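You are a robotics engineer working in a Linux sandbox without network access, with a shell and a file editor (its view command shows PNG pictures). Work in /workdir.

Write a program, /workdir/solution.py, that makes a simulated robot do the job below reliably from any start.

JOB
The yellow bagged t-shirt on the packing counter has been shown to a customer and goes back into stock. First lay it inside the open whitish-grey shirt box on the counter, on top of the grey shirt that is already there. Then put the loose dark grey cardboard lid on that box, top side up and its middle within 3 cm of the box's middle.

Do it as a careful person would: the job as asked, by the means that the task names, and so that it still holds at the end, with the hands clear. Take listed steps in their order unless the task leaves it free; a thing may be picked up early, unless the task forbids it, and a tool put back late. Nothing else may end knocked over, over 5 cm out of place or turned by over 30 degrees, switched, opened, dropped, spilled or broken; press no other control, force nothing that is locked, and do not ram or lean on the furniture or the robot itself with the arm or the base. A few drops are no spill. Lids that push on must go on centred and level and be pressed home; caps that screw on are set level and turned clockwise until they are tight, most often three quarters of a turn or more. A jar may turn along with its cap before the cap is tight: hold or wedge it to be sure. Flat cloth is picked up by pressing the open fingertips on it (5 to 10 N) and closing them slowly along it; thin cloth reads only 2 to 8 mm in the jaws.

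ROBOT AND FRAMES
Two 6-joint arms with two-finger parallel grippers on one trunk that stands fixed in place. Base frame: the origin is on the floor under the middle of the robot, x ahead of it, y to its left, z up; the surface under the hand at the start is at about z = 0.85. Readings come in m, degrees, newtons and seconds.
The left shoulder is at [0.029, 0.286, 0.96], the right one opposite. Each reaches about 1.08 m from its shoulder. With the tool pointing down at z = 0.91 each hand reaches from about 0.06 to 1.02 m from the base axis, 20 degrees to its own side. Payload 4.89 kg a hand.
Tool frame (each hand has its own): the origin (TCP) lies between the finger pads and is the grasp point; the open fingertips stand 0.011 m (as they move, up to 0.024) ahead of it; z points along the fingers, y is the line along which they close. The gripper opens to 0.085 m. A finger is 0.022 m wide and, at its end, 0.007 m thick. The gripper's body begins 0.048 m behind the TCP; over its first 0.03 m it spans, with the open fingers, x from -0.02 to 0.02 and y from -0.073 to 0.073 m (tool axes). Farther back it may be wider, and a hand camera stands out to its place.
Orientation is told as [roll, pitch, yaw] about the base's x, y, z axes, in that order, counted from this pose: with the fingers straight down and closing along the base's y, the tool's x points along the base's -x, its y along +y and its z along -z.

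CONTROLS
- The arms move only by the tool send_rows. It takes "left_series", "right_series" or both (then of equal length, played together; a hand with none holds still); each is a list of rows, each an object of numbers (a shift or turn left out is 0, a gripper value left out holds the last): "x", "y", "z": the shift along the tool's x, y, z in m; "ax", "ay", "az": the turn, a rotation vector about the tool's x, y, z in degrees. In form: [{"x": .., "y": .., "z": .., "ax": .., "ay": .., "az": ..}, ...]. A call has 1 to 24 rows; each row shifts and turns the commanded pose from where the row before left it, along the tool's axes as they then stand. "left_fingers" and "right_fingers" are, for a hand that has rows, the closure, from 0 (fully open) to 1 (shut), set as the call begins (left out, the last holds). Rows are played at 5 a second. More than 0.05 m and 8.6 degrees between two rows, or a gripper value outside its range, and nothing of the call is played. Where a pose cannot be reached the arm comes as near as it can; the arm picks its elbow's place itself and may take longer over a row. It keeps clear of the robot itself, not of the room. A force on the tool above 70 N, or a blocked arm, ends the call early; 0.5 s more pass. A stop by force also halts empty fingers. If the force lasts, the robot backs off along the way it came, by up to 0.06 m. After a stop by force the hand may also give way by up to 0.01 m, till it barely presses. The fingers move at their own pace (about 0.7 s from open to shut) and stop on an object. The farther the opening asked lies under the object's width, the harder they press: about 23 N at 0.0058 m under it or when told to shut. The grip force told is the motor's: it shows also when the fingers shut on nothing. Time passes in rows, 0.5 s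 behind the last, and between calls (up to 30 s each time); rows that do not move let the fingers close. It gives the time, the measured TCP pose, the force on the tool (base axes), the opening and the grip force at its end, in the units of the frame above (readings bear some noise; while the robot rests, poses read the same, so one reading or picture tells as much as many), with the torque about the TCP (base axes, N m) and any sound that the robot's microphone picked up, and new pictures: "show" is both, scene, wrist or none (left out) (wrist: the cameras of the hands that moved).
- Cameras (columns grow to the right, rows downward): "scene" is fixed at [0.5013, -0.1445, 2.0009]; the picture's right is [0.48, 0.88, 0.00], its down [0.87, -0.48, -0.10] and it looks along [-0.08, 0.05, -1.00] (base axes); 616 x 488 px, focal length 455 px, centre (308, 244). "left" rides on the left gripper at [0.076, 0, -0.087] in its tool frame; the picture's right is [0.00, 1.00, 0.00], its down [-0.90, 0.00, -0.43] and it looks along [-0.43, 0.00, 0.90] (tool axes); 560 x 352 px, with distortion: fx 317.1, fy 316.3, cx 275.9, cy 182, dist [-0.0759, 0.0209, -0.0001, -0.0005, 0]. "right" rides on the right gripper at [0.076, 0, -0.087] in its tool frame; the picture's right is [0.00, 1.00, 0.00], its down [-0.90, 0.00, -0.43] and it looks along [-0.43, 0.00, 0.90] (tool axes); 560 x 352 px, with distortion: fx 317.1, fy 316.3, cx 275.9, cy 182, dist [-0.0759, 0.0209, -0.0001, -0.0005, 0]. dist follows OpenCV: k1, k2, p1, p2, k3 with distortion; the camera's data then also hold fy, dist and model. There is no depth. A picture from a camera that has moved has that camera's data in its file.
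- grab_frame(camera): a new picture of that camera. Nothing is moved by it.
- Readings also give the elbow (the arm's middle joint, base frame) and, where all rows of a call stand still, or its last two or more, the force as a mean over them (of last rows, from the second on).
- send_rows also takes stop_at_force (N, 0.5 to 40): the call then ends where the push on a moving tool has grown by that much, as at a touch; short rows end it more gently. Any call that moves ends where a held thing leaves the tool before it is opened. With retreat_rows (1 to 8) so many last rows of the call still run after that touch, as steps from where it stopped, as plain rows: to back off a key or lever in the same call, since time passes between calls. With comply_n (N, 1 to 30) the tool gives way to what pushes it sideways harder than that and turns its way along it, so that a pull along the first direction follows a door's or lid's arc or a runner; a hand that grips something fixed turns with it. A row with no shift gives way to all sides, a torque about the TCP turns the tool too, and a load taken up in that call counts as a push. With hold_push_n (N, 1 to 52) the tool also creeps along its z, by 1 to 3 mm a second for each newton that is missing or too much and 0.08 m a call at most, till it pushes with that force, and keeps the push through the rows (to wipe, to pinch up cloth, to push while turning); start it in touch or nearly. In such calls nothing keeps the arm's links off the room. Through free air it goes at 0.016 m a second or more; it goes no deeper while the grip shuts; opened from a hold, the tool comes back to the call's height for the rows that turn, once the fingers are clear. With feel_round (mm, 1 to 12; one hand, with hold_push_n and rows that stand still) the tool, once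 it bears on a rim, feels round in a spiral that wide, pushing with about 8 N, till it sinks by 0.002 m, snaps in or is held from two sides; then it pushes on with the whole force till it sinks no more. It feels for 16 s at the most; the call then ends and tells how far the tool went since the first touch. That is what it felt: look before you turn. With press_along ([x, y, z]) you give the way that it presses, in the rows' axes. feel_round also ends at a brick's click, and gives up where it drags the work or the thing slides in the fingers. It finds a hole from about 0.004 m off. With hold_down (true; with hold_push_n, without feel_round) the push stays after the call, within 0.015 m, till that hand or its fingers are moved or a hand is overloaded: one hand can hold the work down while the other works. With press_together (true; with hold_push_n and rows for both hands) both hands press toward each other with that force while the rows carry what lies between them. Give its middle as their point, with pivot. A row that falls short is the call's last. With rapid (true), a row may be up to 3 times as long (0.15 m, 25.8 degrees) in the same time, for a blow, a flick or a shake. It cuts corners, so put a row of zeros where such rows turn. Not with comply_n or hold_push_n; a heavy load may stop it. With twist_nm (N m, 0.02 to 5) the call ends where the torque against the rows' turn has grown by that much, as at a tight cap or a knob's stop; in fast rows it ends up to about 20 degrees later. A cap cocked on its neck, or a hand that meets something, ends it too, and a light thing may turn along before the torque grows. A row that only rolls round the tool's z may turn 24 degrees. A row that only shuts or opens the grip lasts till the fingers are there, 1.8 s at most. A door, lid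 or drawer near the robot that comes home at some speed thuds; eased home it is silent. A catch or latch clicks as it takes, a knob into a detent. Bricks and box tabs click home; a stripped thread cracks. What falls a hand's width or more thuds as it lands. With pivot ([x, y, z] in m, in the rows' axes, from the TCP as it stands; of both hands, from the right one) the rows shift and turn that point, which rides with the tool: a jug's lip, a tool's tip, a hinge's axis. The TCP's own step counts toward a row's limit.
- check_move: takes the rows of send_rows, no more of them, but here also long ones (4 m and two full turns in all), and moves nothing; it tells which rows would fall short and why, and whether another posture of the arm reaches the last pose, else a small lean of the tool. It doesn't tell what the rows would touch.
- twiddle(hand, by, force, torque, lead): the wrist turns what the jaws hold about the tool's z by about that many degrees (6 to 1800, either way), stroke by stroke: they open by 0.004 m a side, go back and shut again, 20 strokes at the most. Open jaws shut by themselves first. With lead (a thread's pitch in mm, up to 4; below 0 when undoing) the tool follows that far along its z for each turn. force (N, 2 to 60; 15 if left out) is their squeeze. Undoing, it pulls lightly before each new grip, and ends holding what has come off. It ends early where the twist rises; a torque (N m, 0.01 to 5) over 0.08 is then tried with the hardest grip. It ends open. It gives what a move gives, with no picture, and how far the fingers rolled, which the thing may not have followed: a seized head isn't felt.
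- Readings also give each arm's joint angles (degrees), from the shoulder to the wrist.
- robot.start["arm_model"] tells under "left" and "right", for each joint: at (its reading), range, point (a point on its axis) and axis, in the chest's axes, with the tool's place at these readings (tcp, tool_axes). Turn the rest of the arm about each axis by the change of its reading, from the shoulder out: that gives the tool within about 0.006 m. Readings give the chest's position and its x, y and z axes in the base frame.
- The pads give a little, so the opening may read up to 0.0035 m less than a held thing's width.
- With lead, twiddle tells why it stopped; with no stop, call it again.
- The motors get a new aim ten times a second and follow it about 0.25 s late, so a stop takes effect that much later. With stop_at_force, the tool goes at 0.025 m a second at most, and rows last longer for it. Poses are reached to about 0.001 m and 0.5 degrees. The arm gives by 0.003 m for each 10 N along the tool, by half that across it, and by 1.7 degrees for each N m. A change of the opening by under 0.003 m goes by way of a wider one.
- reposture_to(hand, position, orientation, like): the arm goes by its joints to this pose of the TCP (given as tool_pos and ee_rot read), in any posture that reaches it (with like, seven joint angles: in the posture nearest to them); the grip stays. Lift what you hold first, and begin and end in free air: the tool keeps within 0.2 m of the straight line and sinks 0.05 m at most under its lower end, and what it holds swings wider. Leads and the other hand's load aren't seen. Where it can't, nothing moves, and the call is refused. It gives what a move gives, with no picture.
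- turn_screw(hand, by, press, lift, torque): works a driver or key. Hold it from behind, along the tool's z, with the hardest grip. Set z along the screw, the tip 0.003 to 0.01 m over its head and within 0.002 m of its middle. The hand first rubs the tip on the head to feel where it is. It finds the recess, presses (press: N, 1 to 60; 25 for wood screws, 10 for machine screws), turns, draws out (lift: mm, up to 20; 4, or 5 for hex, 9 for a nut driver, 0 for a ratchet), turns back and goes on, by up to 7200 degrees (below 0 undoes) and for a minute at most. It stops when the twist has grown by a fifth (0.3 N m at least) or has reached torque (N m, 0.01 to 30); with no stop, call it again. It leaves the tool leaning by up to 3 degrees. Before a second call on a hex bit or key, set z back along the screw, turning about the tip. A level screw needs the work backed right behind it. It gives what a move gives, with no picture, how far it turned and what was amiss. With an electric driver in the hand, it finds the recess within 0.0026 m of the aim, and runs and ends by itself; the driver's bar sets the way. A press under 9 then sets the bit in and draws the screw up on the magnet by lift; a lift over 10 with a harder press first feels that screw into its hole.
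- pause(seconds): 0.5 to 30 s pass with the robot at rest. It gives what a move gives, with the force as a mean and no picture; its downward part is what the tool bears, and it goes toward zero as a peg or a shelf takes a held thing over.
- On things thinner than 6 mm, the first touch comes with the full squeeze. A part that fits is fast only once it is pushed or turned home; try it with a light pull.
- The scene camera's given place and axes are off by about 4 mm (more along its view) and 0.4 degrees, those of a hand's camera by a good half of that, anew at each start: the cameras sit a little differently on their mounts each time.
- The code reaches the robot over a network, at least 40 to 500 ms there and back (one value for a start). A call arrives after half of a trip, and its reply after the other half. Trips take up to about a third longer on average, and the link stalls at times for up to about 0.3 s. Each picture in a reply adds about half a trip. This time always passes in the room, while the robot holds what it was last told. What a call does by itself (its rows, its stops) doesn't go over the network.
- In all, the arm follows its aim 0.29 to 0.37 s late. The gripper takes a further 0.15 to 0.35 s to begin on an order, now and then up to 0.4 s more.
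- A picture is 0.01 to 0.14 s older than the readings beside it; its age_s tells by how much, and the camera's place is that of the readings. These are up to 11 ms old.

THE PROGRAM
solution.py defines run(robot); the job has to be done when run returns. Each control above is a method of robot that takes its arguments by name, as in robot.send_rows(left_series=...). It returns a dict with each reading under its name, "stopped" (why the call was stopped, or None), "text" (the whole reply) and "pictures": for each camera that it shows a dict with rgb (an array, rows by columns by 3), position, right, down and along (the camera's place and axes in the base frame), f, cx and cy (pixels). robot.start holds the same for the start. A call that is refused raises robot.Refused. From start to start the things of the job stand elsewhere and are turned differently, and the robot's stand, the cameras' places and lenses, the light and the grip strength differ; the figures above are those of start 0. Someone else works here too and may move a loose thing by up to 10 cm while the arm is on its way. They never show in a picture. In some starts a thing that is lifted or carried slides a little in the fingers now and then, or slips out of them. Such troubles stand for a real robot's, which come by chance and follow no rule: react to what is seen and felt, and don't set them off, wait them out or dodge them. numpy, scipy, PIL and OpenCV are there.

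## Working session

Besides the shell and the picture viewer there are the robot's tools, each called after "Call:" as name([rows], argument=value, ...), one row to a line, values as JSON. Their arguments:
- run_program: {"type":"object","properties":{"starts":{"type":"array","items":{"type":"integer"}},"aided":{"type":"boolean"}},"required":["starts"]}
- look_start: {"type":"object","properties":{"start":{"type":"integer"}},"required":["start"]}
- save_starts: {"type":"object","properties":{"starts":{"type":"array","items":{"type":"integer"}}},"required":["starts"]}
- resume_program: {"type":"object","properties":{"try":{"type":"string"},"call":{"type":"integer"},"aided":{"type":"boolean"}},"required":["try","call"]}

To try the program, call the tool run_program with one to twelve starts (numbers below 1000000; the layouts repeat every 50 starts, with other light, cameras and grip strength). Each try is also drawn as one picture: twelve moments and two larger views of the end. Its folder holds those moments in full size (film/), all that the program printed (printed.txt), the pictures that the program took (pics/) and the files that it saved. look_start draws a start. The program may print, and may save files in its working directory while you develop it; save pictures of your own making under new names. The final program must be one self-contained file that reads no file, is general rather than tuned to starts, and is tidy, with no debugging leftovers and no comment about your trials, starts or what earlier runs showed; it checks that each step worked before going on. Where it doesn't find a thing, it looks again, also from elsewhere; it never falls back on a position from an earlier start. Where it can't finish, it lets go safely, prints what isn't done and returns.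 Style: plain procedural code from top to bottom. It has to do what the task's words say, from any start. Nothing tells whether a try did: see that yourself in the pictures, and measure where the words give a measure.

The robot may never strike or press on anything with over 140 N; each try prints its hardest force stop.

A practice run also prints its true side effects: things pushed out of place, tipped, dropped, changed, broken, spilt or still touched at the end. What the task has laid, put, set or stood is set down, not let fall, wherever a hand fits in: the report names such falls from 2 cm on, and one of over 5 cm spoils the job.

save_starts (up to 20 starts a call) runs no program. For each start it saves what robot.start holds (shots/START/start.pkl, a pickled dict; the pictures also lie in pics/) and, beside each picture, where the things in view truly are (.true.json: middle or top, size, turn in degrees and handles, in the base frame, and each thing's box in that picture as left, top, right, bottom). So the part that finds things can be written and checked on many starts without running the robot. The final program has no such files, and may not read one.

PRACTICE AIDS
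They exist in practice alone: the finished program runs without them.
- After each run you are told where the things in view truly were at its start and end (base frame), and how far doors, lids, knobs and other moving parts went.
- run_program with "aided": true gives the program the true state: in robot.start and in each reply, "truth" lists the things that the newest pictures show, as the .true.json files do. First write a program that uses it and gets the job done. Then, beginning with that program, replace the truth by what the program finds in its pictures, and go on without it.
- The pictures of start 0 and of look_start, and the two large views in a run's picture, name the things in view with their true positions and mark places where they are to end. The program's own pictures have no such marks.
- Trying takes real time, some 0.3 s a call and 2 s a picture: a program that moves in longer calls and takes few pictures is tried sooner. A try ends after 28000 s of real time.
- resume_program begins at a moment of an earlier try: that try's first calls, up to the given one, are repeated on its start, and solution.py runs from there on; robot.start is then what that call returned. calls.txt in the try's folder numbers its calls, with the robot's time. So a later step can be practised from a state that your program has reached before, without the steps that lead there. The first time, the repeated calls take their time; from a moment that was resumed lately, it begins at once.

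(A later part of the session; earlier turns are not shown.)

```bash
cd /workdir && cat p2_motion.py p3_look.py
```

```text
# ---------------------------------------------------------------- moving the hands

SIDE = {'left': 1, 'right': -1}
DOWN = np.diag([-1.0, 1.0, -1.0])
PARK = {'left': np.array([0.33, 0.62, 1.25, 0, 0, 0]), 'right': np.array([0.33, -0.66, 1.25, 0, 0, 0])}
CLEAR = 1.13        # the hands travel above this height
OPEN = 0.085
WRIST = 0.242       # the wrist is this far behind the TCP

reading = {}        # the robot's newest readings
aim = {}            # per hand: the pose that it was last told to take


def hand_pose(hand):
    return np.array([*reading[hand + '_tool_pos'], *reading[hand + '_ee_rot']])


def overreach(hand, pose):
    """How far the arm would have to stretch beyond its easy reach (m)."""
    along = -axes(pose)[:, 2]
    wrist = pose[:3] - WRIST * along - [0.06, 0.42 * SIDE[hand], 0.96]
    heading = np.arctan2(wrist[1], wrist[0]) + SIDE[hand] * np.arcsin(0.133 / max(np.hypot(*wrist[:2]), 0.133))
    ahead = np.array([np.cos(heading), np.sin(heading), 0])
    lean = np.arctan2(along @ ahead, -along[2])
    return np.hypot(wrist @ ahead - 0.1 * np.cos(lean), wrist[2] - 0.1 * np.sin(lean)) - 0.808


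def drawn_in(hand, pose):
    """The pose, shifted level toward the arm's base as far as is needed to reach it."""
    inward = np.array([0.06 - pose[0], 0.42 * SIDE[hand] - pose[1], 0, 0, 0, 0])
    for _ in range(4):
        pose = pose + inward / np.linalg.norm(inward) * max(overreach(hand, pose), 0)
    return pose


def between(start, goal, count):
    return list(np.linspace(start, goal, count + 1)[1:])


def row_count(start, goal, step=0.04, turn=7.0):
    return int(np.ceil(max(np.linalg.norm((goal - start)[:3]) / step, np.abs(goal - start)[3:].sum() / turn, 1)))


def rows_along(start, path):
    rows = []
    for pose in path:
        frame = axes(start) @ DOWN
        shift = (pose[:3] - start[:3]) @ frame
        turn = Rotation.from_matrix(frame.T @ axes(pose) @ DOWN).as_rotvec(degrees=True)
        rows.append(dict(zip(('x', 'y', 'z', 'ax', 'ay', 'az'), map(float, (*shift, *turn)))))
        start = pose
    return rows


def play(robot, paths, opening=None, **options):
    """Send the hands along their paths of poses.  Gives why they were stopped, or None."""
    if opening is not None:
        options.update({hand + '_fingers': 1 - opening / OPEN for hand in paths})
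    for first in range(0, max(map(len, paths.values())), 24):
        parts = {hand: path[first:first + 24] for hand, path in paths.items()}
        series = {hand + '_series': rows_along(aim[hand], part) for hand, part in parts.items()}
        try:
            reading.update(robot.send_rows(**series, **options))
        except robot.Refused:
            return 'refused'
        stopped = reading['stopped']
        if not stopped and max(np.linalg.norm((hand_pose(hand) - parts[hand][-1])[:3]) for hand in parts) > 0.014:
            stopped = 'fell short'
        for hand, part in parts.items():
            aim[hand] = hand_pose(hand) if stopped else part[-1]
        if stopped:
            return stopped
    return None


def move(robot, goals, step=0.04, rest=0, **options):
    """Move the hands straight to their goals, then rest for so many rows."""
    count = max(row_count(aim[hand], goal, step) for hand, goal in goals.items())
    return play(robot, {hand: [drawn_in(hand, pose) for pose in between(aim[hand], goal, count)] + [goal] * rest
                        for hand, goal in goals.items()}, **options)


def reach(robot, goals, **options):
    """Move through free air, going on after a stop.  Tells whether the hands arrived."""
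    return any(not move(robot, goals, **options) for _ in range(3))


def settle(robot, goals):
    """Take out what the hands still miss of their goals."""
    for _ in range(4):
        errors = {hand: (goal - hand_pose(hand)) * [1, 1, 1, 0, 0, 0] for hand, goal in goals.items()}
        if max(map(np.linalg.norm, errors.values())) < 0.0008:
            return
        reach(robot, {hand: aim[hand] + 0.7 * error for hand, error in errors.items()})


def travel(robot, goals, **options):
    """Rise clear of the counter's things, then go to goals that lie above them."""
    for height in (0.98, CLEAR):
        low = {hand: drawn_in(hand, at_height(aim[hand], height)) for hand in SIDE if aim[hand][2] < height - 0.005}
        if low:
            reach(robot, low)
    return reach(robot, goals, **options)


# ---------------------------------------------------------------- looking

# How far a first guess of a pose, or a camera's given place, may be off.
LOOSE = {'shirt': [0.05, 0.05, 0.01, 3, 3, 5], 'box': [0.05, 0.05, 0.0005, 0.05, 0.05, 5],
         'lid': [0.05, 0.05, 0.01, 3, 3, 5], 'scene': [0.004, 0.004, 0.008, 0.007, 0.007, 0.007],
         'left': [0.0025] * 3 + [0.004] * 3, 'right': [0.0025] * 3 + [0.004] * 3}
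FLAT = [0.05, 0.05, 0.01, 0.05, 0.05, 5]
TRACKED = [0.004, 0.004, 0.0005, 0.05, 0.05, 1]


def picture(robot, name):
    pic = dict(robot.grab_frame(camera=name)['pictures'][name], name=name)
    if name in SIDE:
        pic['opening'] = reading[name + '_gripper_width']
    return pic


def pictures(robot, *names):
    return [picture(robot, name) for name in names]


def look_down(robot, hand, point, yaw):
    """A picture from above a point, or as nearly so as the arm reaches."""
    goal = np.array([0, 0, 0, 0, 17.0, yaw])
    goal[:3] = point[:3] + [0, 0, 0.40] - axes(goal) @ DOWN @ [0.076, 0, -0.087]
    while overreach(hand, goal) > -0.01 and goal[0] > 0.3:
        goal[:3] -= [0.01, 0, 0.003]
    travel(robot, {**PARK, hand: goal}, rest=2, opening=OPEN)
    return picture(robot, hand)


def views_of(robot, pose):
    """Pictures of a thing from above, turned against each other so that their errors cancel."""
    near = 'left' if pose[1] > 0 else 'right'
    turns = [('left', 90), ('right', -90)] if abs(pose[1]) < 0.15 else [(near, -90 * SIDE[near]), (near, 90 * SIDE[near])]
    if abs(wrap(pose[5])) > 45:
        turns.insert(1, (turns[0][0], 0))
    return [look_down(robot, hand, pose, yaw) for hand, yaw in turns]


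def identify(robot, kinds, overview, cameras):
    """Find the things in the overview, then measure each from above.  Gives their poses, or None, and all pictures."""
    things, pics, spreads, scores = {}, list(overview), dict(LOOSE), []
    for kind in kinds:
        cover = ('lid', things['lid']) if 'lid' in things else None
        pose, _ = search(kind, overview, (0.6, 0), 0.6, USUAL_TOP[kind], np.arange(-90, 90, 3.0), cover, 0.004)
        views = views_of(robot, pose)
        pics += views
        heights = [USUAL_TOP[kind]] if kind == 'box' else np.arange(COUNTER + THICK[kind], 0.975, 0.01)
        things[kind], score = max((search(kind, [overview[0], *views], pose, 0.06, z, pose[5] + np.arange(-6, 7, 1.5), cover)
                                   for z in heights), key=lambda found: found[1])
        scores.append(score)
        things, _ = fit(things, spreads, pics, cameras)
        if kind != 'box' and np.abs(things[kind][3:5]).max() < 4:
            things[kind], spreads[kind] = level(*things[kind][:3], things[kind][5]), FLAT
    things, agree = fit(things, spreads, pics, cameras)
    good = min(scores) > 0.45 and all(np.sort(counts)[1] >= 15 for counts in agree.values())
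    return things if good else None, pics


def survey(robot, *kinds):
    """Find things on the counter, from more places if need be.  Gives their poses and the pictures."""
    cameras = [name for name in mounts if not mounts[name].any()]
    for height in (None, 0.95, 1.02):
        mounts.update({name: np.zeros(6) for name in cameras})
        travel(robot, PARK, rest=2, opening=OPEN)
        overview = [picture(robot, 'scene')]
        if height:
            overview += [look_down(robot, hand, np.array([0.55, y * side, height]), 90 * side)
                         for hand, side in SIDE.items() for y in (0.4, 0.12)]
        things, pics = identify(robot, kinds, overview, cameras)
        if things:
            return things, pics
    raise Stuck('not all of these were found: ' + ', '.join(kinds))


def track(kind, pose, pics, cover=None):
    """A thing's pose in pictures taken while the hands are at it, or None if it isn't near the pose expected."""
    _, staying = search(kind, pics, pose, 0.007, pose[2], pose[5] + np.arange(-1, 2), cover)
    _, anywhere = search(kind, pics, pose, 0.11, pose[2], pose[5] + np.arange(-15, 16, 3), cover)
    if staying < max(anywhere - 0.04, 0.3):
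        return None
    found = fit({kind: pose}, {kind: TRACKED}, pics, cover=cover)[0][kind]
    # These partial views are coarser than those from above, so only a clear shift counts.
    return found if np.hypot(*(found - pose)[:2]) > 0.004 else pose
```

```bash
cd /workdir && cat p4_task.py
```

```text
# ---------------------------------------------------------------- making room for the grip

LEAN = 12.0         # of each hand, away from the thing
SKEW = 12.0         # at a thing that lies crosswise, each hand is also tipped toward its own arm
JAWS = 0.06         # the opening while a thing is clamped
TIP = 0.0187        # the fingertips stand this far ahead of the TCP at that opening
HOVER = 0.005       # the inner fingertips stay this far over a clamped thing
SQUEEZE = 15.0      # N
LIFTED = 0.965      # a carried thing's underside is at this height


def pad_depth(skew):
    """How far the outer fingertip is under a thing's top when the inner one touches it."""
    return JAWS * np.sin(np.radians(LEAN)) - 0.011 * abs(np.sin(np.radians(skew)))


def clamp_poses(kind, pose, skew, gap):
    """The hands' poses with the inner fingertips on a thing and the outer ones a gap away from its sides."""
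    hands = {}
    for hand, side in SIDE.items():
        local = np.array([0, 0, 0, -side * LEAN, side * skew, 0])
        local[:3] = [0, side * (HALF[kind][1] + gap), -pad_depth(skew)] - to_world(local, [0, side * JAWS / 2, -TIP])
        hands[hand] = compose(pose, local)
    return hands


def strain(kind, pose, skew):
    """Above 0 if the arms cannot hold a thing lifted at this pose: too far, or one in the way of the other."""
    hands = clamp_poses(kind, at_height(pose, LIFTED + THICK[kind]), skew, 0.008)
    x, y, _ = to_world(hands['left'], [0, 0, WRIST]) - to_world(hands['right'], [0, 0, WRIST])
    crossing = [side * np.degrees(np.arctan2(pose[1] - 0.42 * side, pose[0] - 0.06) - np.arctan2(-x, y))
                - 60 - 1.5 * abs(skew) for side in SIDE.values()]
    return max(*(overreach(hand, hands[hand]) for hand in SIDE), max(crossing) / 500)


def both_ways(pose):
    """The poses of a thing that differ only in which hand takes which side."""
    poses = [compose(pose, level(0, 0, 0, turn)) for turn in (0, 180)]
    return [pose for pose in poses if abs(pose[5]) < 112]


def patch(along, across):
    """Points a centimetre apart on a level rectangle."""
    x, y = np.meshgrid(*(np.linspace(low, high, round((high - low) / 0.01) + 1) for low, high in (along, across)))
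    return np.stack([x.ravel(), y.ravel(), np.zeros(x.size)], -1)


def beside(kind, along, out):
    """Points next to the middle of both long sides of a thing."""
    zone = patch((-along, along), (HALF[kind][1], HALF[kind][1] + out))
    return np.concatenate([zone, -zone])


def finger_room(kind, pose, box):
    """The gap that is left between the outer fingers and the box when a thing is clamped."""
    under_rim = box[2] - pose[2] + pad_depth(0)
    if under_rim < 0 or distance_to('box', box, pose[:3]) < 0:
        return np.inf
    thickness = np.interp(under_rim, [0, 0.01, 0.02, 0.03, 0.042, 0.07], [0.007, 0.0155, 0.018, 0.0205, 0.025, 0.05])
    return distance_to('box', box, to_world(pose, beside(kind, 0.025, thickness))).min()


def clutter_map(kind, pose, pics):
    """A function that tells which points of the counter are taken by other things, and the counter's front edge."""
    points = grid((0.6, 0), 0.8, 0.005, COUNTER)
    bare = np.zeros(points.shape[:2], bool)
    for pic in pics:
        rgb, seen = sample(pic, points)
        share = whiteness(pic, rgb)
        bare |= cv2.erode((seen & (share.min(-1) > 0.68) & (np.ptp(share, axis=-1) < 0.12)).astype(np.uint8),
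                          np.ones((3, 3), np.uint8)) > 0
    edge = points[np.argmax(cv2.blur(bare.mean(1), (1, 5))[:, 0] > 0.15), 0, 0]
    taken = ~bare & (points[..., 0] > edge + 0.02) & (distance_to(kind, pose, points) > 0.018)
    taken = cv2.morphologyEx(taken.astype(np.uint8), cv2.MORPH_OPEN, np.ones((2, 2), np.uint8))

    def is_taken(where):
        index = np.clip(np.round((where - points[0, 0])[:, :2] / 0.005).astype(int), 0, len(points) - 1)
        return taken[index[:, 0], index[:, 1]]

    return is_taken, edge


def plan_grip(kind, things, pics):
    """Where to clamp a thing (where it lies, or else the best place to slide it to), and with what skew."""
    start, box = things[kind], things['box']
    is_taken, edge = clutter_map(kind, start, pics)
    length, width = HALF[kind]
    body, tips, hands = patch((-length, length), (-width, width)), beside(kind, 0.02, 0.02), beside(kind, 0.06, 0.07)
    low = start[2] < COUNTER + 0.05
    grips = [(pose, skew) for pose in both_ways(start) for skew in (0, SKEW * np.sign(pose[5]))]
    best, least = None, np.inf
    for shift in sorted(patch((-0.25, 0.25), (-0.2, 0.2)), key=np.linalg.norm):
        slid = np.linalg.norm(shift) > 0.001
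        effort = np.linalg.norm(shift) + 0.05 * slid
        if effort >= least:
            break
        for pose, skew in grips:
            pose = pose + [*shift, 0, 0, 0]
            if (finger_room(kind, pose, box) < 0.005 + 0.008 * slid or strain(kind, pose, skew) > -0.008 * slid
                    or (slid and pose[0] < edge + 0.07)):
                continue
            cost = effort + 0.14 * bool(skew) + low * (2 * is_taken(to_world(pose, tips)).mean()
                                                       + 0.3 * is_taken(to_world(pose, hands)).mean())
            if slid:
                swept = to_world(pose, body) - np.linspace(0, 1, 6)[:-1, None, None] * shift
                if distance_to('box', box, swept).min() < min(0.01, distance_to('box', box, swept[0] - shift).min()):
                    continue
                cost += 0.02 * max(is_taken(points).sum() for points in swept)
            if cost < least:
                best, least = (pose, skew), cost
    if best is None:
        raise Stuck(f'there is no room to take hold of the {kind}')
    return best


def slide(robot, kind, start, goal):
    """Slide a thing under the shut fingertips of one hand."""
    hand = 'left' if start[1] > 0 else 'right'
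    touch = level(*start[:2], start[2] + 0.024, wrap(start[5]))
    if not travel(robot, {**PARK, hand: drawn_in(hand, at_height(touch, CLEAR))}, opening=0):
        return
    reach(robot, {hand: raised(touch, 0.1)})
    stopped = move(robot, {hand: raised(touch, -0.008)}, stop_at_force=5)
    if not stopped or abs(hand_pose(hand)[2] - touch[2]) > 0.008:
        return
    if track(kind, start, pictures(robot, 'scene', hand)) is None:
        return
    play(robot, {hand: [aim[hand]] * 4}, hold_push_n=8)
    move(robot, {hand: aim[hand] + [*(goal - start)[:2], 0, 0, 0, 0]}, step=0.008, hold_push_n=8)
    aim[hand] = hand_pose(hand)


# ---------------------------------------------------------------- clamping and carrying

def pads():
    return [to_world(hand_pose(hand), [0, side * reading[hand + '_gripper_width'] / 2, -TIP])
            for hand, side in SIDE.items()]


def clamp_frame():
    """The pose midway between the two outer pads, with its y from one to the other."""
    left, right = pads()
    x, y, z = left - right
    roll, yaw = np.degrees([np.arctan2(z, np.hypot(x, y)), np.arctan2(-x, y)])
    return np.array([*(left + right) / 2, roll, np.mean([hand_pose(hand)[4] for hand in SIDE]), yaw])


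def forces():
    """How hard the pads press on the thing, and how hard the hands are pushed up."""
    left, right = (np.array(reading[hand + '_ft_force']) for hand in SIDE)
    return (left - right) @ axes(clamp_frame())[:, 1] / 2, left[2] + right[2]


def spread_hands(robot, by):
    across = np.array([*axes(clamp_frame())[:, 1], 0, 0, 0])
    reach(robot, {hand: aim[hand] + side * by * across for hand, side in SIDE.items()}, step=0.002, rest=1)


def squeeze(robot, kind):
    """Bring the pads to their full pressure.  Tells whether the thing is between them."""
    for _ in range(12):
        missing = SQUEEZE - forces()[0]
        error = np.linalg.norm(np.subtract(*pads())) / 2 - HALF[kind][1]
        if abs(missing) < 3 or error < -0.005:
            return abs(error) < 0.005
        spread_hands(robot, -np.clip(missing / 1900, -0.004, 0.004))
    return False


def let_go(robot, gap=0.001):
    """Ease the pads off the thing, then draw each hand back along its own lean."""
    spread_hands(robot, max(forces()[0], 0) / 1650 + gap)
    reach(robot, {hand: compose(aim[hand], level(0, 0, 0.05, 0)) for hand in SIDE}, step=0.006)


def clamp(robot, kind, pose, skew, box):
    """Clamp a thing between the hands.  Gives its pose in the frame of the pads, or None."""
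    gap = np.clip(finger_room(kind, pose, box) - 0.002, 0.003, 0.008)
    above = {hand: drawn_in(hand, at_height(goal, CLEAR)) for hand, goal in clamp_poses(kind, pose, skew, 0.03).items()}
    if not (travel(robot, above, opening=JAWS) and reach(robot, clamp_poses(kind, raised(pose, 0.1), skew, gap))):
        return None
    stopped = move(robot, clamp_poses(kind, raised(pose, -0.012), skew, gap), stop_at_force=5)
    higher = to_local(pose, pads())[:, 2].min() + pad_depth(skew) + 0.0005
    if not stopped or abs(higher) > 0.009:
        return None
    pose = raised(pose, higher)
    hovering = clamp_poses(kind, raised(pose, HOVER), skew, gap)
    reach(robot, hovering)
    settle(robot, hovering)
    pose = track(kind, pose, pictures(robot, 'scene', *SIDE))
    if pose is None:
        return None
    if not squeeze(robot, kind):
        let_go(robot)
        return None
    return relative(clamp_frame(), pose) * [1, 0, 1, 0, 0, 1]


def carry(robot, kind, grip, *goals):
    """Take the clamped thing through these poses.  Tells whether it got there, still held."""
    for goal in goals:
        for _ in range(4):
            here = compose(clamp_frame(), grip)
            path = between(here, goal, row_count(here, goal, 0.02, 4.0))
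            stopped = play(robot, {hand: [compose(pose, relative(here, aim[hand])) for pose in path] for hand in SIDE})
            if not squeeze(robot, kind):
                return False
            if not stopped:
                break
        else:
            return False
    return True


def ferry(robot, kind, grip, goal):
    """Lift the clamped thing and take it to the goal.  Tells whether it got there, still held."""
    here = compose(clamp_frame(), grip)
    height = max(here[2], LIFTED + THICK[kind])
    stops = [level(*here[:2], height, here[5]), goal]
    if apart(here, goal) > 0.15:
        # It is turned near the robot, away from what stands tall at the back of the counter.
        stops[1:1] = [level(min(pose[0], 0.52), pose[1], height + 0.015, pose[5]) for pose in (here, goal)]
    return carry(robot, kind, grip, *stops)


def lower(robot, kind, grip, goal):
    """Lower the clamped thing in short steps until it is at the goal or borne.  Gives the height of its top."""
    z = compose(clamp_frame(), grip)[2]
    while z > goal[2] and forces()[1] < 5:
        z = max(z - 0.003, goal[2])
        if not carry(robot, kind, grip, at_height((goal + compose(clamp_frame(), grip)) / 2, z)):
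            break
    return compose(clamp_frame(), grip)[2]


# ---------------------------------------------------------------- the job

GOAL_TOP = {'shirt': 0.913, 'lid': 0.938}
NUDGES = ((0, 0), (0.003, 0), (-0.003, 0), (0, 0.002), (0, -0.002), (0.006, 0), (-0.006, 0))
TRIES = 7


def look_at_box(robot, kind, grip, skew, box):
    """Hold the thing aside so that a corner of the box shows.  Gives the grip and the box's pose, or None."""
    here = compose(clamp_frame(), grip)
    box = min(both_ways(box), key=lambda pose: max(strain(kind, pose, skew), -0.02) + abs(pose[5] - here[5]) / 9000)
    aside = min((compose(box, level(-0.125, across, 0.09, 0)) for across in (-0.07, 0.07)),
                key=lambda pose: max(strain(kind, pose, skew), -0.03) + np.linalg.norm((pose - here)[:2]) / 50)
    if not ferry(robot, kind, grip, aside):
        return None
    play(robot, {hand: [aim[hand]] * 2 for hand in SIDE})
    pics = pictures(robot, 'scene', *SIDE)
    held = track(kind, compose(clamp_frame(), grip), pics)
    box = track('box', box, pics, cover=(kind, compose(clamp_frame(), grip)))
    if held is None or box is None:
        return None
    return np.array([to_local(clamp_frame(), held[:3])[0], *grip[1:]]), box


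def set_in(robot, kind, grip, box):
    """Lower the clamped thing into or onto the box, a little aside if it catches.  Tells whether it is down."""
    goal = level(*box[:2], GOAL_TOP[kind], box[5])
    if not ferry(robot, kind, grip, at_height(goal, LIFTED + THICK[kind])):
        return False
    for along, across in NUDGES:
        target = compose(goal, level(along, across, -0.003 * (kind == 'lid'), 0))
        if not carry(robot, kind, grip, at_height(target, box[2] + THICK[kind] + 0.012)):
            return False
        if lower(robot, kind, grip, target) < goal[2] + 0.006:
            return True
    return False


def put(robot, kind, things, pics):
    """Take a thing to its place at the box or, if it cannot be clamped where it lies, slide it first."""
    start, box = things[kind], things['box']
    if kind == 'shirt' and distance_to('box', box, start[:3]) < 0:
        slide(robot, kind, start, box)
        return
    pose, skew = plan_grip(kind, things, pics)
    if apart(pose, start) > 0.001:
        slide(robot, kind, start, pose)
        return
    grip = clamp(robot, kind, pose, skew, box)
    if grip is None:
        return
    seen = look_at_box(robot, kind, grip, skew, box)
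    if seen is not None:
        grip, things['box'] = seen
    if seen is None or not set_in(robot, kind, grip, things['box']):
        # It goes back to where it lay, for a new look at everything.
        if squeeze(robot, kind):
            ferry(robot, kind, grip, level(*pose[:2], max(LIFTED + THICK[kind], pose[2]), pose[5]))
            lower(robot, kind, grip, at_height(compose(clamp_frame(), grip), COUNTER + THICK[kind]))
    let_go(robot, 0.001 if kind == 'shirt' else 0.004)


def in_place(kind, things):
    """Whether the shirt lies flat inside the box, or the lid sits down on it."""
    off = relative(things['box'], things[kind])
    corners = to_world(off, np.array([[1, 1, 0], [1, -1, 0], [-1, 1, 0], [-1, -1, 0]]) * [*HALF[kind], 0])
    if kind == 'shirt':
        return np.all(np.abs(corners[:, :2]) < HALF['box']) and off[2] < -0.014
    return np.hypot(*off[:2]) < 0.025 and abs(wrap(off[5])) < 4 and off[2] < 0.012


def pack_shirt(robot):
    """Gives the poses of all things, and pictures of them, once the shirt is seen to be in the box."""
    for _ in range(TRIES):
        things, pics = survey(robot, 'shirt', 'lid', 'box')
        if in_place('shirt', things):
            return things, pics
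        put(robot, 'shirt', things, pics)
    raise Stuck('the shirt could not be brought into the box')


def close_box(robot, things, pics):
    for _ in range(TRIES):
        put(robot, 'lid', things, pics)
        found, pics = survey(robot, 'lid')
        things.update(found)
        if in_place('lid', things):
            return
        if distance_to('box', things['box'], things['lid'][:3]) > 0.1:
            things, pics = survey(robot, 'lid', 'box')
    raise Stuck('the lid could not be seated')


def run(robot):
    reading.update(robot.start)
    aim.update({hand: hand_pose(hand) for hand in SIDE})
    mounts.update({name: np.zeros(6) for name in ('scene', *SIDE)})
    undone = 'the shirt is not known to be in the box, and the lid is not on'
    try:
        things, pics = pack_shirt(robot)
        undone = 'the shirt is in the box, but the lid is not known to be on'
        close_box(robot, things, pics)
        print('Done: the shirt is in the box and the lid is on.')
    except (Stuck, robot.Refused) as reason:
        print(f'Not done: {undone} ({reason}).')
    travel(robot, PARK)
```

```bash
cd /workdir && cat dbg.py; cat S.sh; cat L.py; cat ev.py; ls; ls runs
```

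```text
# ================= DEBUG LAYER (dev only)
import pickle, time
CHEAT = False; VERBOSE = True
LOG = []; DBG = {'T': {}, 'robot': None}
def main3(T):
    o={}
    for t in T:
        n=t['name']
        if 'centre' not in t: continue
        if n=='bagged t-shirt' and t['size'][0]<0.19 and max(t['size'])<0.295: o['shirt']=t
        elif n.endswith('box lid') and 'shirt' in n: o['lid']=t
        elif n.endswith('shirt box'): o['box']=t
    return o
def tp(k,t): return np.array([*t['centre'][:2],t['centre'][2]+THICK[k]/2,0,0,wrap(t['yaw']-90)])
def say(*a):
    with open('log.txt','a') as f: print(f"{reading.get('time_s',0):6.1f}",*a,file=f)
def r3(p): return None if p is None else ' '.join([f'{v:.4f}' for v in p[:3]]+[f'{v:.1f}' for v in p[3:]])
def err(k,p):
    if p is None or k not in DBG['T']: return 'None' if p is None else r3(p)
    t=DBG['T'][k];d=to_local(t,p[:3])*1000
    return f'{k}[{d[0]:.1f} {d[1]:.1f} {d[2]:.1f} | {p[3]:.1f} {p[4]:.1f} {wrap(p[5]-t[5]):.1f} tilt{DBG["tilt"][k]}]'
def picture(robot,name):
    r=robot.grab_frame(camera=name)
    pic=dict(r['pictures'][name],name=name)
    if name in SIDE: pic['opening']=reading[name+'_gripper_width']
    if 'truth' in r:
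        o=main3(r['truth']);DBG['T'].update({k:tp(k,t) for k,t in o.items()})
        DBG.setdefault('tilt',{}).update({k:t['tilt'] for k,t in o.items()})
        pic['T']=dict(DBG['T']);pic['truth']=r['truth']
    DBG.setdefault('pics',[]).append(pic)
    return pic
def pack(pics): return [dict(p,rgb=cv2.imencode('.png',p['rgb'])[1]) for p in pics]
_play,_survey,_track,_search,_fit=play,survey,track,search,fit
def play(robot,paths,**kw):
    r=_play(robot,paths,**kw)
    if VERBOSE and len(paths)==2 and np.linalg.norm(np.subtract(*pads()))<0.27 and clamp_frame()[2]<1.05:
        say('    .',r3(clamp_frame()),'F %.1f %.1f'%forces(),'half %.4f'%(np.linalg.norm(np.subtract(*pads()))/2),'dz %.1f'%(np.subtract(*pads())[2]*1000),'lean',*[round(abs(hand_pose(h)[3]),1) for h in SIDE],*[np.round((hand_pose(h)-aim[h])[:3]*1000,1) for h in SIDE])
    if r: say('STOP',r[:60],{h:r3(hand_pose(h)) for h in paths},[l[:150] for l in reading['text'].split('\n') if 'reach' in l])
    return r
def search(kind,pics,centre,span,z,yaws,*a):
    p,s=_search(kind,pics,centre,span,z,yaws,*a)
    if span>0.1 or span<0.01: say('  search',span,err(kind,p),f'{s:.2f}')
    return p,s
def fit(things,spreads,pics,*a,**kw):
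    r=_fit(things,spreads,pics,*a,**kw)
    say('  fit',*[err(k,p)+str(r[1][k]) for k,p in r[0].items()])
    return r
def survey(robot,*kinds):
    m=dict(mounts);DBG['pics']=[];things=None
    try: things,pics=_survey(robot,*kinds);say('SURVEY',len(DBG['pics']),*[err(k,p) for k,p in things.items()])
    finally: LOG.append({'what':'survey','kinds':kinds,'pics':pack(DBG['pics']),'things':things and dict(things),'mounts0':m,'mounts':dict(mounts)})
    return things,pics
def track(kind,pose,pics,cover=None):
    say('track',err(kind,pose))
    r=_track(kind,pose,pics,cover)
    LOG.append({'what':'track','kind':kind,'pose':pose,'pics':pack(pics),'cover':cover,'mounts':dict(mounts),'got':r})
    if r is not pose: say('TRACK',kind,'MOVED' if r is None else 'shifted '+err(kind,r)+str(np.round(to_local(pose,r[:3])*1000,1)))
    return r
def _wrap(name):
    f=globals()[name]
    def g(*a,**kw):
        r=f(*a,**kw)
        s=r3(r[0])+f' skew {r[1]}' if name=='plan_grip' else r3(r) if isinstance(r,np.ndarray) else (r if isinstance(r,(bool,float,np.floating,np.bool_)) or r is None else '')
        say(name,'->',s,'F %.1f %.1f'%forces(),'half %.4f'%(np.linalg.norm(np.subtract(*pads()))/2))
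        return r
    globals()[name]=g
for n in ('plan_grip','slide','clamp','lower','let_go','put','look_at_box','set_in','in_place'): _wrap(n)
_run=run
def run(robot):
    open('log.txt','w')
    try: _run(robot)
    finally: pickle.dump(LOG,open('log.pkl','wb'))
#!/bin/sh
# short view of logs: S.sh NNN [pattern] [width]
for d in $(ls -d runs/$1_start* | sort -V); do echo "== $d $(grep -c 'put ->' $d/log.txt) puts $(tail -1 $d/printed.txt | cut -c1-90)"; grep -E "${2:-TRACK|STOP|slide ->|clamp -> None|box -> None|set_in -> False|skew -?12}" $d/log.txt | grep -v "force on the tool changed" | cut -c1-${3:-110}; done
import pickle,glob,sys,time,os
import clean as V
from clean import *
def load(run):
    log=pickle.load(open(f'{run}/log.pkl','rb'))
    for e in log:
        for p in e['pics']: p['rgb']=cv2.imdecode(p['rgb'],cv2.IMREAD_COLOR)
    return log
def err(p,t):
    if p is None: return 'None'
    d=to_local(t,p[:3])*1000
    return f'[{d[0]:5.1f}{d[1]:5.1f}{d[2]:5.1f} |{p[3]:5.1f}{p[4]:5.1f}{wrap(p[5]-t[5]):5.1f}]'
def rectified(kind,pose,pic,res=0.001,m=0.04,edges=None):
    L,W,lift=OUTLINE[kind]
    U=np.arange(-W-m,W+m,res);Vv=np.arange(-L-m,L+m,res)
    P=np.stack([*np.meshgrid(Vv,U),np.full((len(U),len(Vv)),lift)],-1)
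    rgb,seen=sample(pic,to_world(pose,P))
    im=(rgb*seen[...,None]).astype(np.uint8).copy()
    k=int(round(m/res))
    for r_ in (k,im.shape[0]-k): im[r_,::10]=(255,0,0)
    for r_ in (k,im.shape[1]-k): im[::10,r_]=(255,0,0)
    if edges is not None:
        place,frame=camera(pic);eye,rays=to_local(pose,place),edges['rays']@frame.T@axes(pose)
        hits=eye+rays*((lift-eye[2])/rays[:,2:])
        for h in hits: cv2.circle(im,(int(round((h[0]+L+m)/res)),int(round((h[1]+W+m)/res))),1,(0,255,0),-1)
    return im
def sheet(ims,cols,out='/tmp/m.png',sc=1):
    H=max(i.shape[0] for i in ims);W=max(i.shape[1] for i in ims)
    S=np.zeros((H*((len(ims)+cols-1)//cols),W*cols,3),np.uint8)
    for k,i in enumerate(ims): S[k//cols*H:k//cols*H+i.shape[0],k%cols*W:k%cols*W+i.shape[1]]=i
    cv2.imwrite(out,cv2.resize(S[...,::-1],None,fx=sc,fy=sc,interpolation=cv2.INTER_AREA))
# offline replay of surveys: python3 ev.py pattern
from L import *
import clean as V
from multiprocessing import Pool
_s,_f=V.search,V.fit;ST={}
def search_(kind,pics,centre,span,*a,**kw):
    r=_s(kind,pics,centre,span,*a,**kw)
    key=(kind,span>0.3)
    if key not in ST or r[1]>ST[key][1]: ST[key]=r
    return r
def fit_(*a,**kw):
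    r=_f(*a,**kw);ST['fit']=r;return r
V.search,V.fit=search_,fit_
def one(run):
    out=[];log=load(run);first=True;prev=None
    for n,e in enumerate(log):
        if e['what']!='survey' or 'T' not in e['pics'][0]: continue
        kinds=[k for k in('shirt','lid','box') if k in e['kinds']];pics=e['pics']
        if first: mounts.update({k:np.zeros(6) for k in('scene','left','right')})
        T={k:pics[-1]['T'][k] for k in kinds}
        key=str([np.round(T[k],2) for k in kinds])
        if key==prev: continue
        prev=key
        cams=[c for c in mounts if not mounts[c].any()];first=False
        def views(robot,pose):
            c=sorted(pics[1:],key=lambda p:np.hypot(*(p['position'][:2]-pose[:2])))
            d0=np.hypot(*(c[0]['position'][:2]-pose[:2]))
            return [p for p in c[:3] if np.hypot(*(p['position'][:2]-pose[:2]))<d0+0.1]
        V.views_of=views;ST.clear();t0=time.time()
        ok,_=V.identify(None,kinds,pics[:1],cams);things,agree=ST['fit']
        line=[] if ok else ['NOTOK']
        for k in kinds:
            g=apart(ST[k,True][0],T[k])
            if g>0.03: line.append(f'GLOBAL {k} {g*1000:.0f}')
            if apart(ST[k,False][0],T[k])>0.009: line.append(f'LOCAL {k} {err(ST[k,False][0],T[k])}')
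        out.append((run,n,line,{k:(to_local(T[k],things[k][:3])*1000,things[k][3:5],wrap(things[k][5]-T[k][5]),agree[k],T[k][2],ST[k,False][1]) for k in kinds},time.time()-t0))
    return out
if __name__=='__main__':
    runs=sorted(sum((glob.glob(f'runs/{p}*') for p in sys.argv[1].split(',')),[]))
    cv2.setNumThreads(1)
    S={}
    with Pool(2) as P:
        for out in P.imap(one,runs):
            for run,n,line,R,t in out:
                for k,(d,tilt,yaw,ag,z,sc) in R.items():
                    S.setdefault(k+('_up' if z>.89 and k=='shirt' or z>.93 and k=='lid' else ''),[]).append([*d,*tilt,yaw,np.sort(ag)[0],np.sort(ag)[1],sc*100])
                    if np.hypot(*d[:2])>2.7 or abs(d[2])>6 or abs(yaw)>1.2 or np.sort(ag)[1]<20: line.append(f'{k} {np.round(d,1)} {np.round(tilt,1)} {yaw:.1f} {ag}')
                if line: print(run[5:],n,*line,flush=True)
    np.set_printoptions(precision=1,suppress=True)
    for k,v in S.items(): v=np.array(v);print(k,len(v),'mean',v.mean(0)[:6],'sd',v.std(0)[:6],'min agree/score',v.min(0)[6:])
    print('t',t)
L.py
S.sh
cal2.py
clean.py
dbg.py
ev.py
evg.py
evt.py
lib0.py
mk.sh
mont.py
p1_vision.py
p2_motion.py
p3_look.py
p4_old.py
p4_task.py
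pics
runs
rv.py
shots
solution.py
start0
t2.py
t_guard.py
t_survey.py
tab.py
tcal.py
tplan.py
truth.py
tv.py
vis0.py
003_start13
004_start13
005_start29
006_start0
006_start1
006_start3
006_start5
007_start29
008_start28
009_start0
009_start1
009_start10
009_start11
009_start2
009_start3
009_start4
009_start5
009_start6
009_start7
009_start8
009_start9
010_start2
010_start5
011_start4
012_start4
013_start4
014_start4
015_start0
015_start10
015_start13
015_start26
015_start32
015_start39
015_start5
015_start7
016_start4
017_start4
018_start0
018_start10
018_start2
018_start3
018_start32
018_start36
018_start39
018_start7
019_start1
019_start10
019_start53
019_start6
019_start8
019_start9
020_start61
020_start62
020_start64
020_start65
020_start66
020_start67
020_start68
020_start69
020_start70
020_start71
```

```bash
cd /workdir && cat runs/020_start62/log.txt | grep -v '    \.' | cut -c1-220 | head -70; cat tplan.py
```

```text
   3.8   search 0.6 shirt[2.0 -11.3 9.0 | 0.0 0.0 0.0 tilt0] 0.80
  18.2   fit shirt[4.8 -3.0 -8.7 | -0.4 -0.4 -0.4 tilt0][30 30 30 30]
  18.2   search 0.6 lid[12.0 12.0 5.0 | 0.0 0.0 0.0 tilt0] 0.81
  36.6   fit shirt[5.1 -3.2 -7.1 | 0.0 -0.0 -0.8 tilt0][30 30 30 30] lid[0.9 0.8 1.4 | 1.4 0.2 -0.1 tilt0][30 30 30 30]
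  36.6   search 0.6 box[10.0 0.0 0.5 | 0.0 0.0 0.0 tilt0] 0.84
  59.4   fit shirt[5.2 2.4 -13.7 | 0.0 -0.0 -0.7 tilt0][30 30 30 30] lid[0.9 1.6 2.5 | 0.0 0.0 -0.1 tilt0][30 28 29 30] box[-0.4 1.4 0.7 | -0.0 -0.0 -0.4 tilt0][29 30 30 30]
  59.4   fit shirt[5.1 2.4 -13.5 | 0.0 -0.0 -0.7 tilt0][30 30 30 30] lid[0.9 1.6 2.7 | 0.0 0.0 -0.1 tilt0][30 28 30 30] box[-0.4 1.4 0.9 | -0.0 -0.0 -0.4 tilt0][29 30 30 30]
  59.4 SURVEY 8 shirt[5.1 2.4 -13.5 | 0.0 -0.0 -0.7 tilt0] lid[0.9 1.6 2.7 | 0.0 0.0 -0.1 tilt0] box[-0.4 1.4 0.9 | -0.0 -0.0 -0.4 tilt0]
  59.4 in_place -> False F 0.0 0.7 half 0.3957
  59.4 plan_grip -> 0.5804 0.2565 0.8625 0.0 -0.0 50.3 skew 0 F 0.0 0.7 half 0.3957
  99.5 STOP stopped in row 3 (left hand): the force on the tool changed  {'left': '0.5992 0.2775 0.8997 0.1 0.0 50.1'} []
  99.5 slide -> None F -0.4 -0.4 half 0.5188
  99.5 put -> None F -0.4 -0.4 half 0.5188
 105.9   search 0.6 shirt[1.4 -4.0 9.0 | 0.0 0.0 0.0 tilt0] 0.81
 120.0   fit shirt[0.6 -0.4 0.7 | -1.8 0.3 -0.6 tilt0][30 30 30 30]
 120.0   search 0.6 lid[4.0 8.0 5.0 | 0.0 0.0 0.0 tilt0] 0.83
 136.3   fit shirt[0.4 -1.3 0.5 | -0.0 0.0 -0.5 tilt0][30 30 30 30] lid[0.9 1.0 2.9 | 0.9 0.2 -0.1 tilt0][30 29 28 30]
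 136.3   search 0.6 box[6.0 0.0 0.5 | 0.0 0.0 0.0 tilt0] 0.85
 154.0   fit shirt[0.4 -1.4 0.3 | 0.0 0.0 -0.6 tilt0][30 30 30 30] lid[0.5 1.4 3.2 | 0.0 -0.0 -0.2 tilt0][30 29 30 30] box[-0.2 0.9 1.6 | -0.0 -0.0 -0.4 tilt0][30 30 30 30]
 154.0   fit shirt[0.4 -1.4 0.3 | 0.0 0.0 -0.6 tilt0][30 30 30 30] lid[0.5 1.4 3.2 | 0.0 -0.0 -0.2 tilt0][30 29 30 30] box[-0.2 0.9 1.9 | 0.0 -0.1 -0.4 tilt0][29 30 30 30]
 154.0 SURVEY 8 shirt[0.4 -1.4 0.3 | 0.0 0.0 -0.6 tilt0] lid[0.5 1.4 3.2 | 0.0 -0.0 -0.2 tilt0] box[-0.2 0.9 1.9 | 0.0 -0.1 -0.4 tilt0]
 154.0 in_place -> False F -0.2 -0.4 half 0.3942
 154.0 plan_grip -> 0.5673 0.2604 0.8763 0.0 0.0 50.4 skew 0 F -0.2 -0.4 half 0.3942
 177.8 STOP stopped in row 3 (left hand): the force on the tool changed  {'left': '0.6485 0.3109 0.8998 -0.2 0.0 50.9'} []
 177.8 track shirt[-0.3 -0.6 0.3 | 0.0 0.0 -0.6 tilt0]
 177.8   search 0.007 shirt[2.7 -0.7 0.3 | 0.0 0.0 -1.6 tilt0] 0.68
 177.8   search 0.11 shirt[2.7 -0.6 0.3 | 0.0 0.0 -0.6 tilt0] 0.68
 177.8   fit shirt[0.6 -2.9 0.1 | 0.0 0.0 -0.7 tilt0][30 30 24 30]
 183.2 slide -> None F -1.0 9.3 half 0.5068
 183.2 put -> None F -1.0 9.3 half 0.5068
 189.6   search 0.6 shirt[5.3 -5.1 9.0 | 0.0 0.0 0.0 tilt0] 0.81
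 203.6   fit shirt[0.4 0.5 -9.9 | 1.4 -5.6 -1.7 tilt0][29 30 30 30]
 203.6   search 0.6 lid[4.0 8.0 5.0 | 0.0 0.0 0.0 tilt0] 0.83
 220.0   fit shirt[0.3 0.5 -9.8 | 1.4 -5.7 -1.7 tilt0][29 30 30 30] lid[-0.1 1.0 3.0 | 0.9 -0.4 -0.0 tilt0][30 29 30 30]
 220.0   search 0.6 box[6.0 0.0 0.5 | 0.0 0.0 0.0 tilt0] 0.85
 236.2   fit shirt[1.8 0.8 -10.4 | 0.8 -4.2 -1.5 tilt0][29 30 30 30] lid[0.3 1.5 3.4 | 0.0 -0.0 -0.2 tilt0][30 30 30 30] box[-0.5 1.3 0.8 | -0.0 -0.0 -0.4 tilt0][30 30 30 30]
 236.2   fit shirt[1.8 0.9 -10.5 | 0.8 -4.1 -1.5 tilt0][29 30 30 30] lid[0.3 1.5 3.4 | 0.0 -0.0 -0.2 tilt0][30 30 30 30] box[-0.5 1.3 0.8 | -0.1 -0.1 -0.4 tilt0][30 30 30 30]
 236.2 SURVEY 8 shirt[1.8 0.9 -10.5 | 0.8 -4.1 -1.5 tilt0] lid[0.3 1.5 3.4 | 0.0 -0.0 -0.2 tilt0] box[-0.5 1.3 0.8 | -0.1 -0.1 -0.4 tilt0]
 236.2 in_place -> False F 0.0 -0.1 half 0.3939
 236.2 plan_grip -> 0.5685 0.2630 0.8655 0.8 -4.1 49.5 skew 0 F 0.0 -0.1 half 0.3939
 265.9 STOP stopped in row 3 (right hand): the force on the tool changed {'left': '0.5146 0.3058 0.8896 -10.7 -4.2 49.3', 'right': '0.6272 0.2164 0.8881 12.6 -4.3 49.5'} []
 265.9 clamp -> None F 0.3 1.5 half 0.0975
 265.9 put -> None F 0.3 1.5 half 0.0975
 275.2   search 0.6 shirt[4.7 -4.3 9.0 | 0.0 0.0 0.0 tilt0] 0.81
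 289.5   fit shirt[-0.1 1.3 -10.1 | 1.2 -5.7 -1.6 tilt0][29 30 30 30]
 289.5   search 0.6 lid[4.0 8.0 5.0 | 0.0 0.0 0.0 tilt0] 0.83
 305.1   fit shirt[-0.2 1.3 -10.0 | 1.2 -5.8 -1.6 tilt0][29 30 30 30] lid[0.1 0.9 2.9 | 1.0 -0.3 -0.0 tilt0][30 29 29 30]
 305.1   search 0.6 box[6.0 0.0 0.5 | 0.0 0.0 0.0 tilt0] 0.85
 321.1   fit shirt[1.1 1.6 -10.5 | 0.5 -4.4 -1.5 tilt0][29 30 30 30] lid[0.3 1.4 3.2 | 0.0 -0.0 -0.1 tilt0][30 30 29 29] box[-0.5 1.2 1.1 | -0.0 -0.0 -0.4 tilt0][30 30 30 30]
 321.1   fit shirt[1.1 1.6 -10.5 | 0.5 -4.4 -1.5 tilt0][29 30 30 30] lid[0.3 1.4 3.2 | 0.0 -0.0 -0.1 tilt0][30 30 29 29] box[-0.5 1.2 1.2 | -0.1 -0.0 -0.3 tilt0][30 30 30 30]
 321.1 SURVEY 8 shirt[1.1 1.6 -10.5 | 0.5 -4.4 -1.5 tilt0] lid[0.3 1.4 3.2 | 0.0 -0.0 -0.1 tilt0] box[-0.5 1.2 1.2 | -0.1 -0.0 -0.3 tilt0]
 321.1 in_place -> False F -0.7 0.6 half 0.3965
 321.1 plan_grip -> 0.5684 0.2629 0.8655 0.5 -4.4 49.5 skew 0 F -0.7 0.6 half 0.3965
 347.3 STOP stopped in row 3 (left hand): the force on the tool changed  {'left': '0.5121 0.3100 0.8887 -11.9 -4.4 49.7', 'right': '0.6219 0.2138 0.8878 12.4 -4.1 49.3'} []
 347.3 clamp -> None F 0.5 3.3 half 0.0985
 347.3 put -> None F 0.5 3.3 half 0.0985
 356.6   search 0.6 shirt[4.7 -4.3 9.0 | 0.0 0.0 0.0 tilt0] 0.81
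 370.3   fit shirt[0.1 0.7 -10.0 | 1.4 -5.6 -1.7 tilt0][28 30 30 30]
 370.3   search 0.6 lid[4.0 8.0 5.0 | 0.0 0.0 0.0 tilt0] 0.83
 385.8   fit shirt[0.0 0.7 -9.9 | 1.4 -5.8 -1.7 tilt0][29 30 30 30] lid[0.7 0.9 2.5 | 0.9 0.1 -0.1 tilt0][30 30 29 30]
 385.8   search 0.6 box[6.0 0.0 0.5 | 0.0 0.0 0.0 tilt0] 0.85
 400.6   fit shirt[1.6 1.2 -10.7 | 0.7 -4.1 -1.5 tilt0][29 30 30 30] lid[0.5 1.4 2.6 | 0.0 -0.0 -0.2 tilt0][30 29 30 30] box[-0.5 1.3 0.8 | -0.0 -0.0 -0.3 tilt0][30 30 30 30]
 400.6   fit shirt[1.7 1.2 -10.9 | 0.6 -3.9 -1.5 tilt0][29 30 30 30] lid[0.5 1.4 2.6 | 0.0 -0.0 -0.2 tilt0][30 29 30 30] box[-0.5 1.3 0.8 | -0.1 -0.1 -0.3 tilt0][30 30 30 30]
 400.6 SURVEY 8 shirt[1.7 1.2 -10.9 | 0.6 -3.9 -1.5 tilt0] lid[0.5 1.4 2.6 | 0.0 -0.0 -0.2 tilt0] box[-0.5 1.3 0.8 | -0.1 -0.1 -0.3 tilt0]
 400.6 in_place -> False F -0.4 0.3 half 0.3940
 400.6 plan_grip -> 0.5691 0.2631 0.8651 0.6 -3.9 49.5 skew 0 F -0.4 0.3 half 0.3940
 428.1 STOP stopped in row 3 (right hand): the force on the tool changed {'left': '0.5149 0.3046 0.8917 -11.2 -3.8 49.3', 'right': '0.6216 0.2139 0.8880 12.7 -4.1 49.8'} []
 428.1 clamp -> None F 0.2 0.9 half 0.0956
 428.1 put -> None F 0.2 0.9 half 0.0956
 437.4   search 0.6 shirt[4.7 -4.3 9.0 | 0.0 0.0 0.0 tilt0] 0.81
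from clean import *
import clean,truth,time
def tp(k,t): return np.array([*t['centre'][:2],t['centre'][2]+THICK[k]/2,0,0,wrap(t['yaw']-90)])
for s in range(40):
    T=truth.things(s);o=truth.main3(T);th={k:tp(k,o[k]) for k in HALF}
    dx,dy=th['lid'][0]-.53,th['lid'][1]+.32
    def cm(kind,pose,pics):
        def is_taken(p): return ((p[:,1]>.495+dy)&(p[:,0]>.347+dx))|(p[:,0]>.81+dx)
        return is_taken,.347+dx
    clean.clutter_map=cm
    t=time.time();out=[]
    for k in('shirt','lid'):
        try: p,sk=plan_grip(k,th,[])
        except Stuck: p,sk=None,0
        out.append(f"{k} "+('NONE' if p is None else f"{(p-th[k])[0]:.2f} {(p-th[k])[1]:.2f} yaw {p[5]:.0f} sk {sk}")+f" room {finger_room(k,th[k],th['box']):.3f} str {strain(k,th[k],0):.3f}"
          +f" box {min(strain(k,b,sk) for b in both_ways(th['box'])):.3f} |")
    if 'sk 0' not in out[0] or '0.00 0.00' not in out[0] or '0.00 0.00' not in out[1] or th['box'][5]**2>900: print(s,np.round(th['shirt'][:2],2),*out,f'{time.time()-t:.1f}')
```

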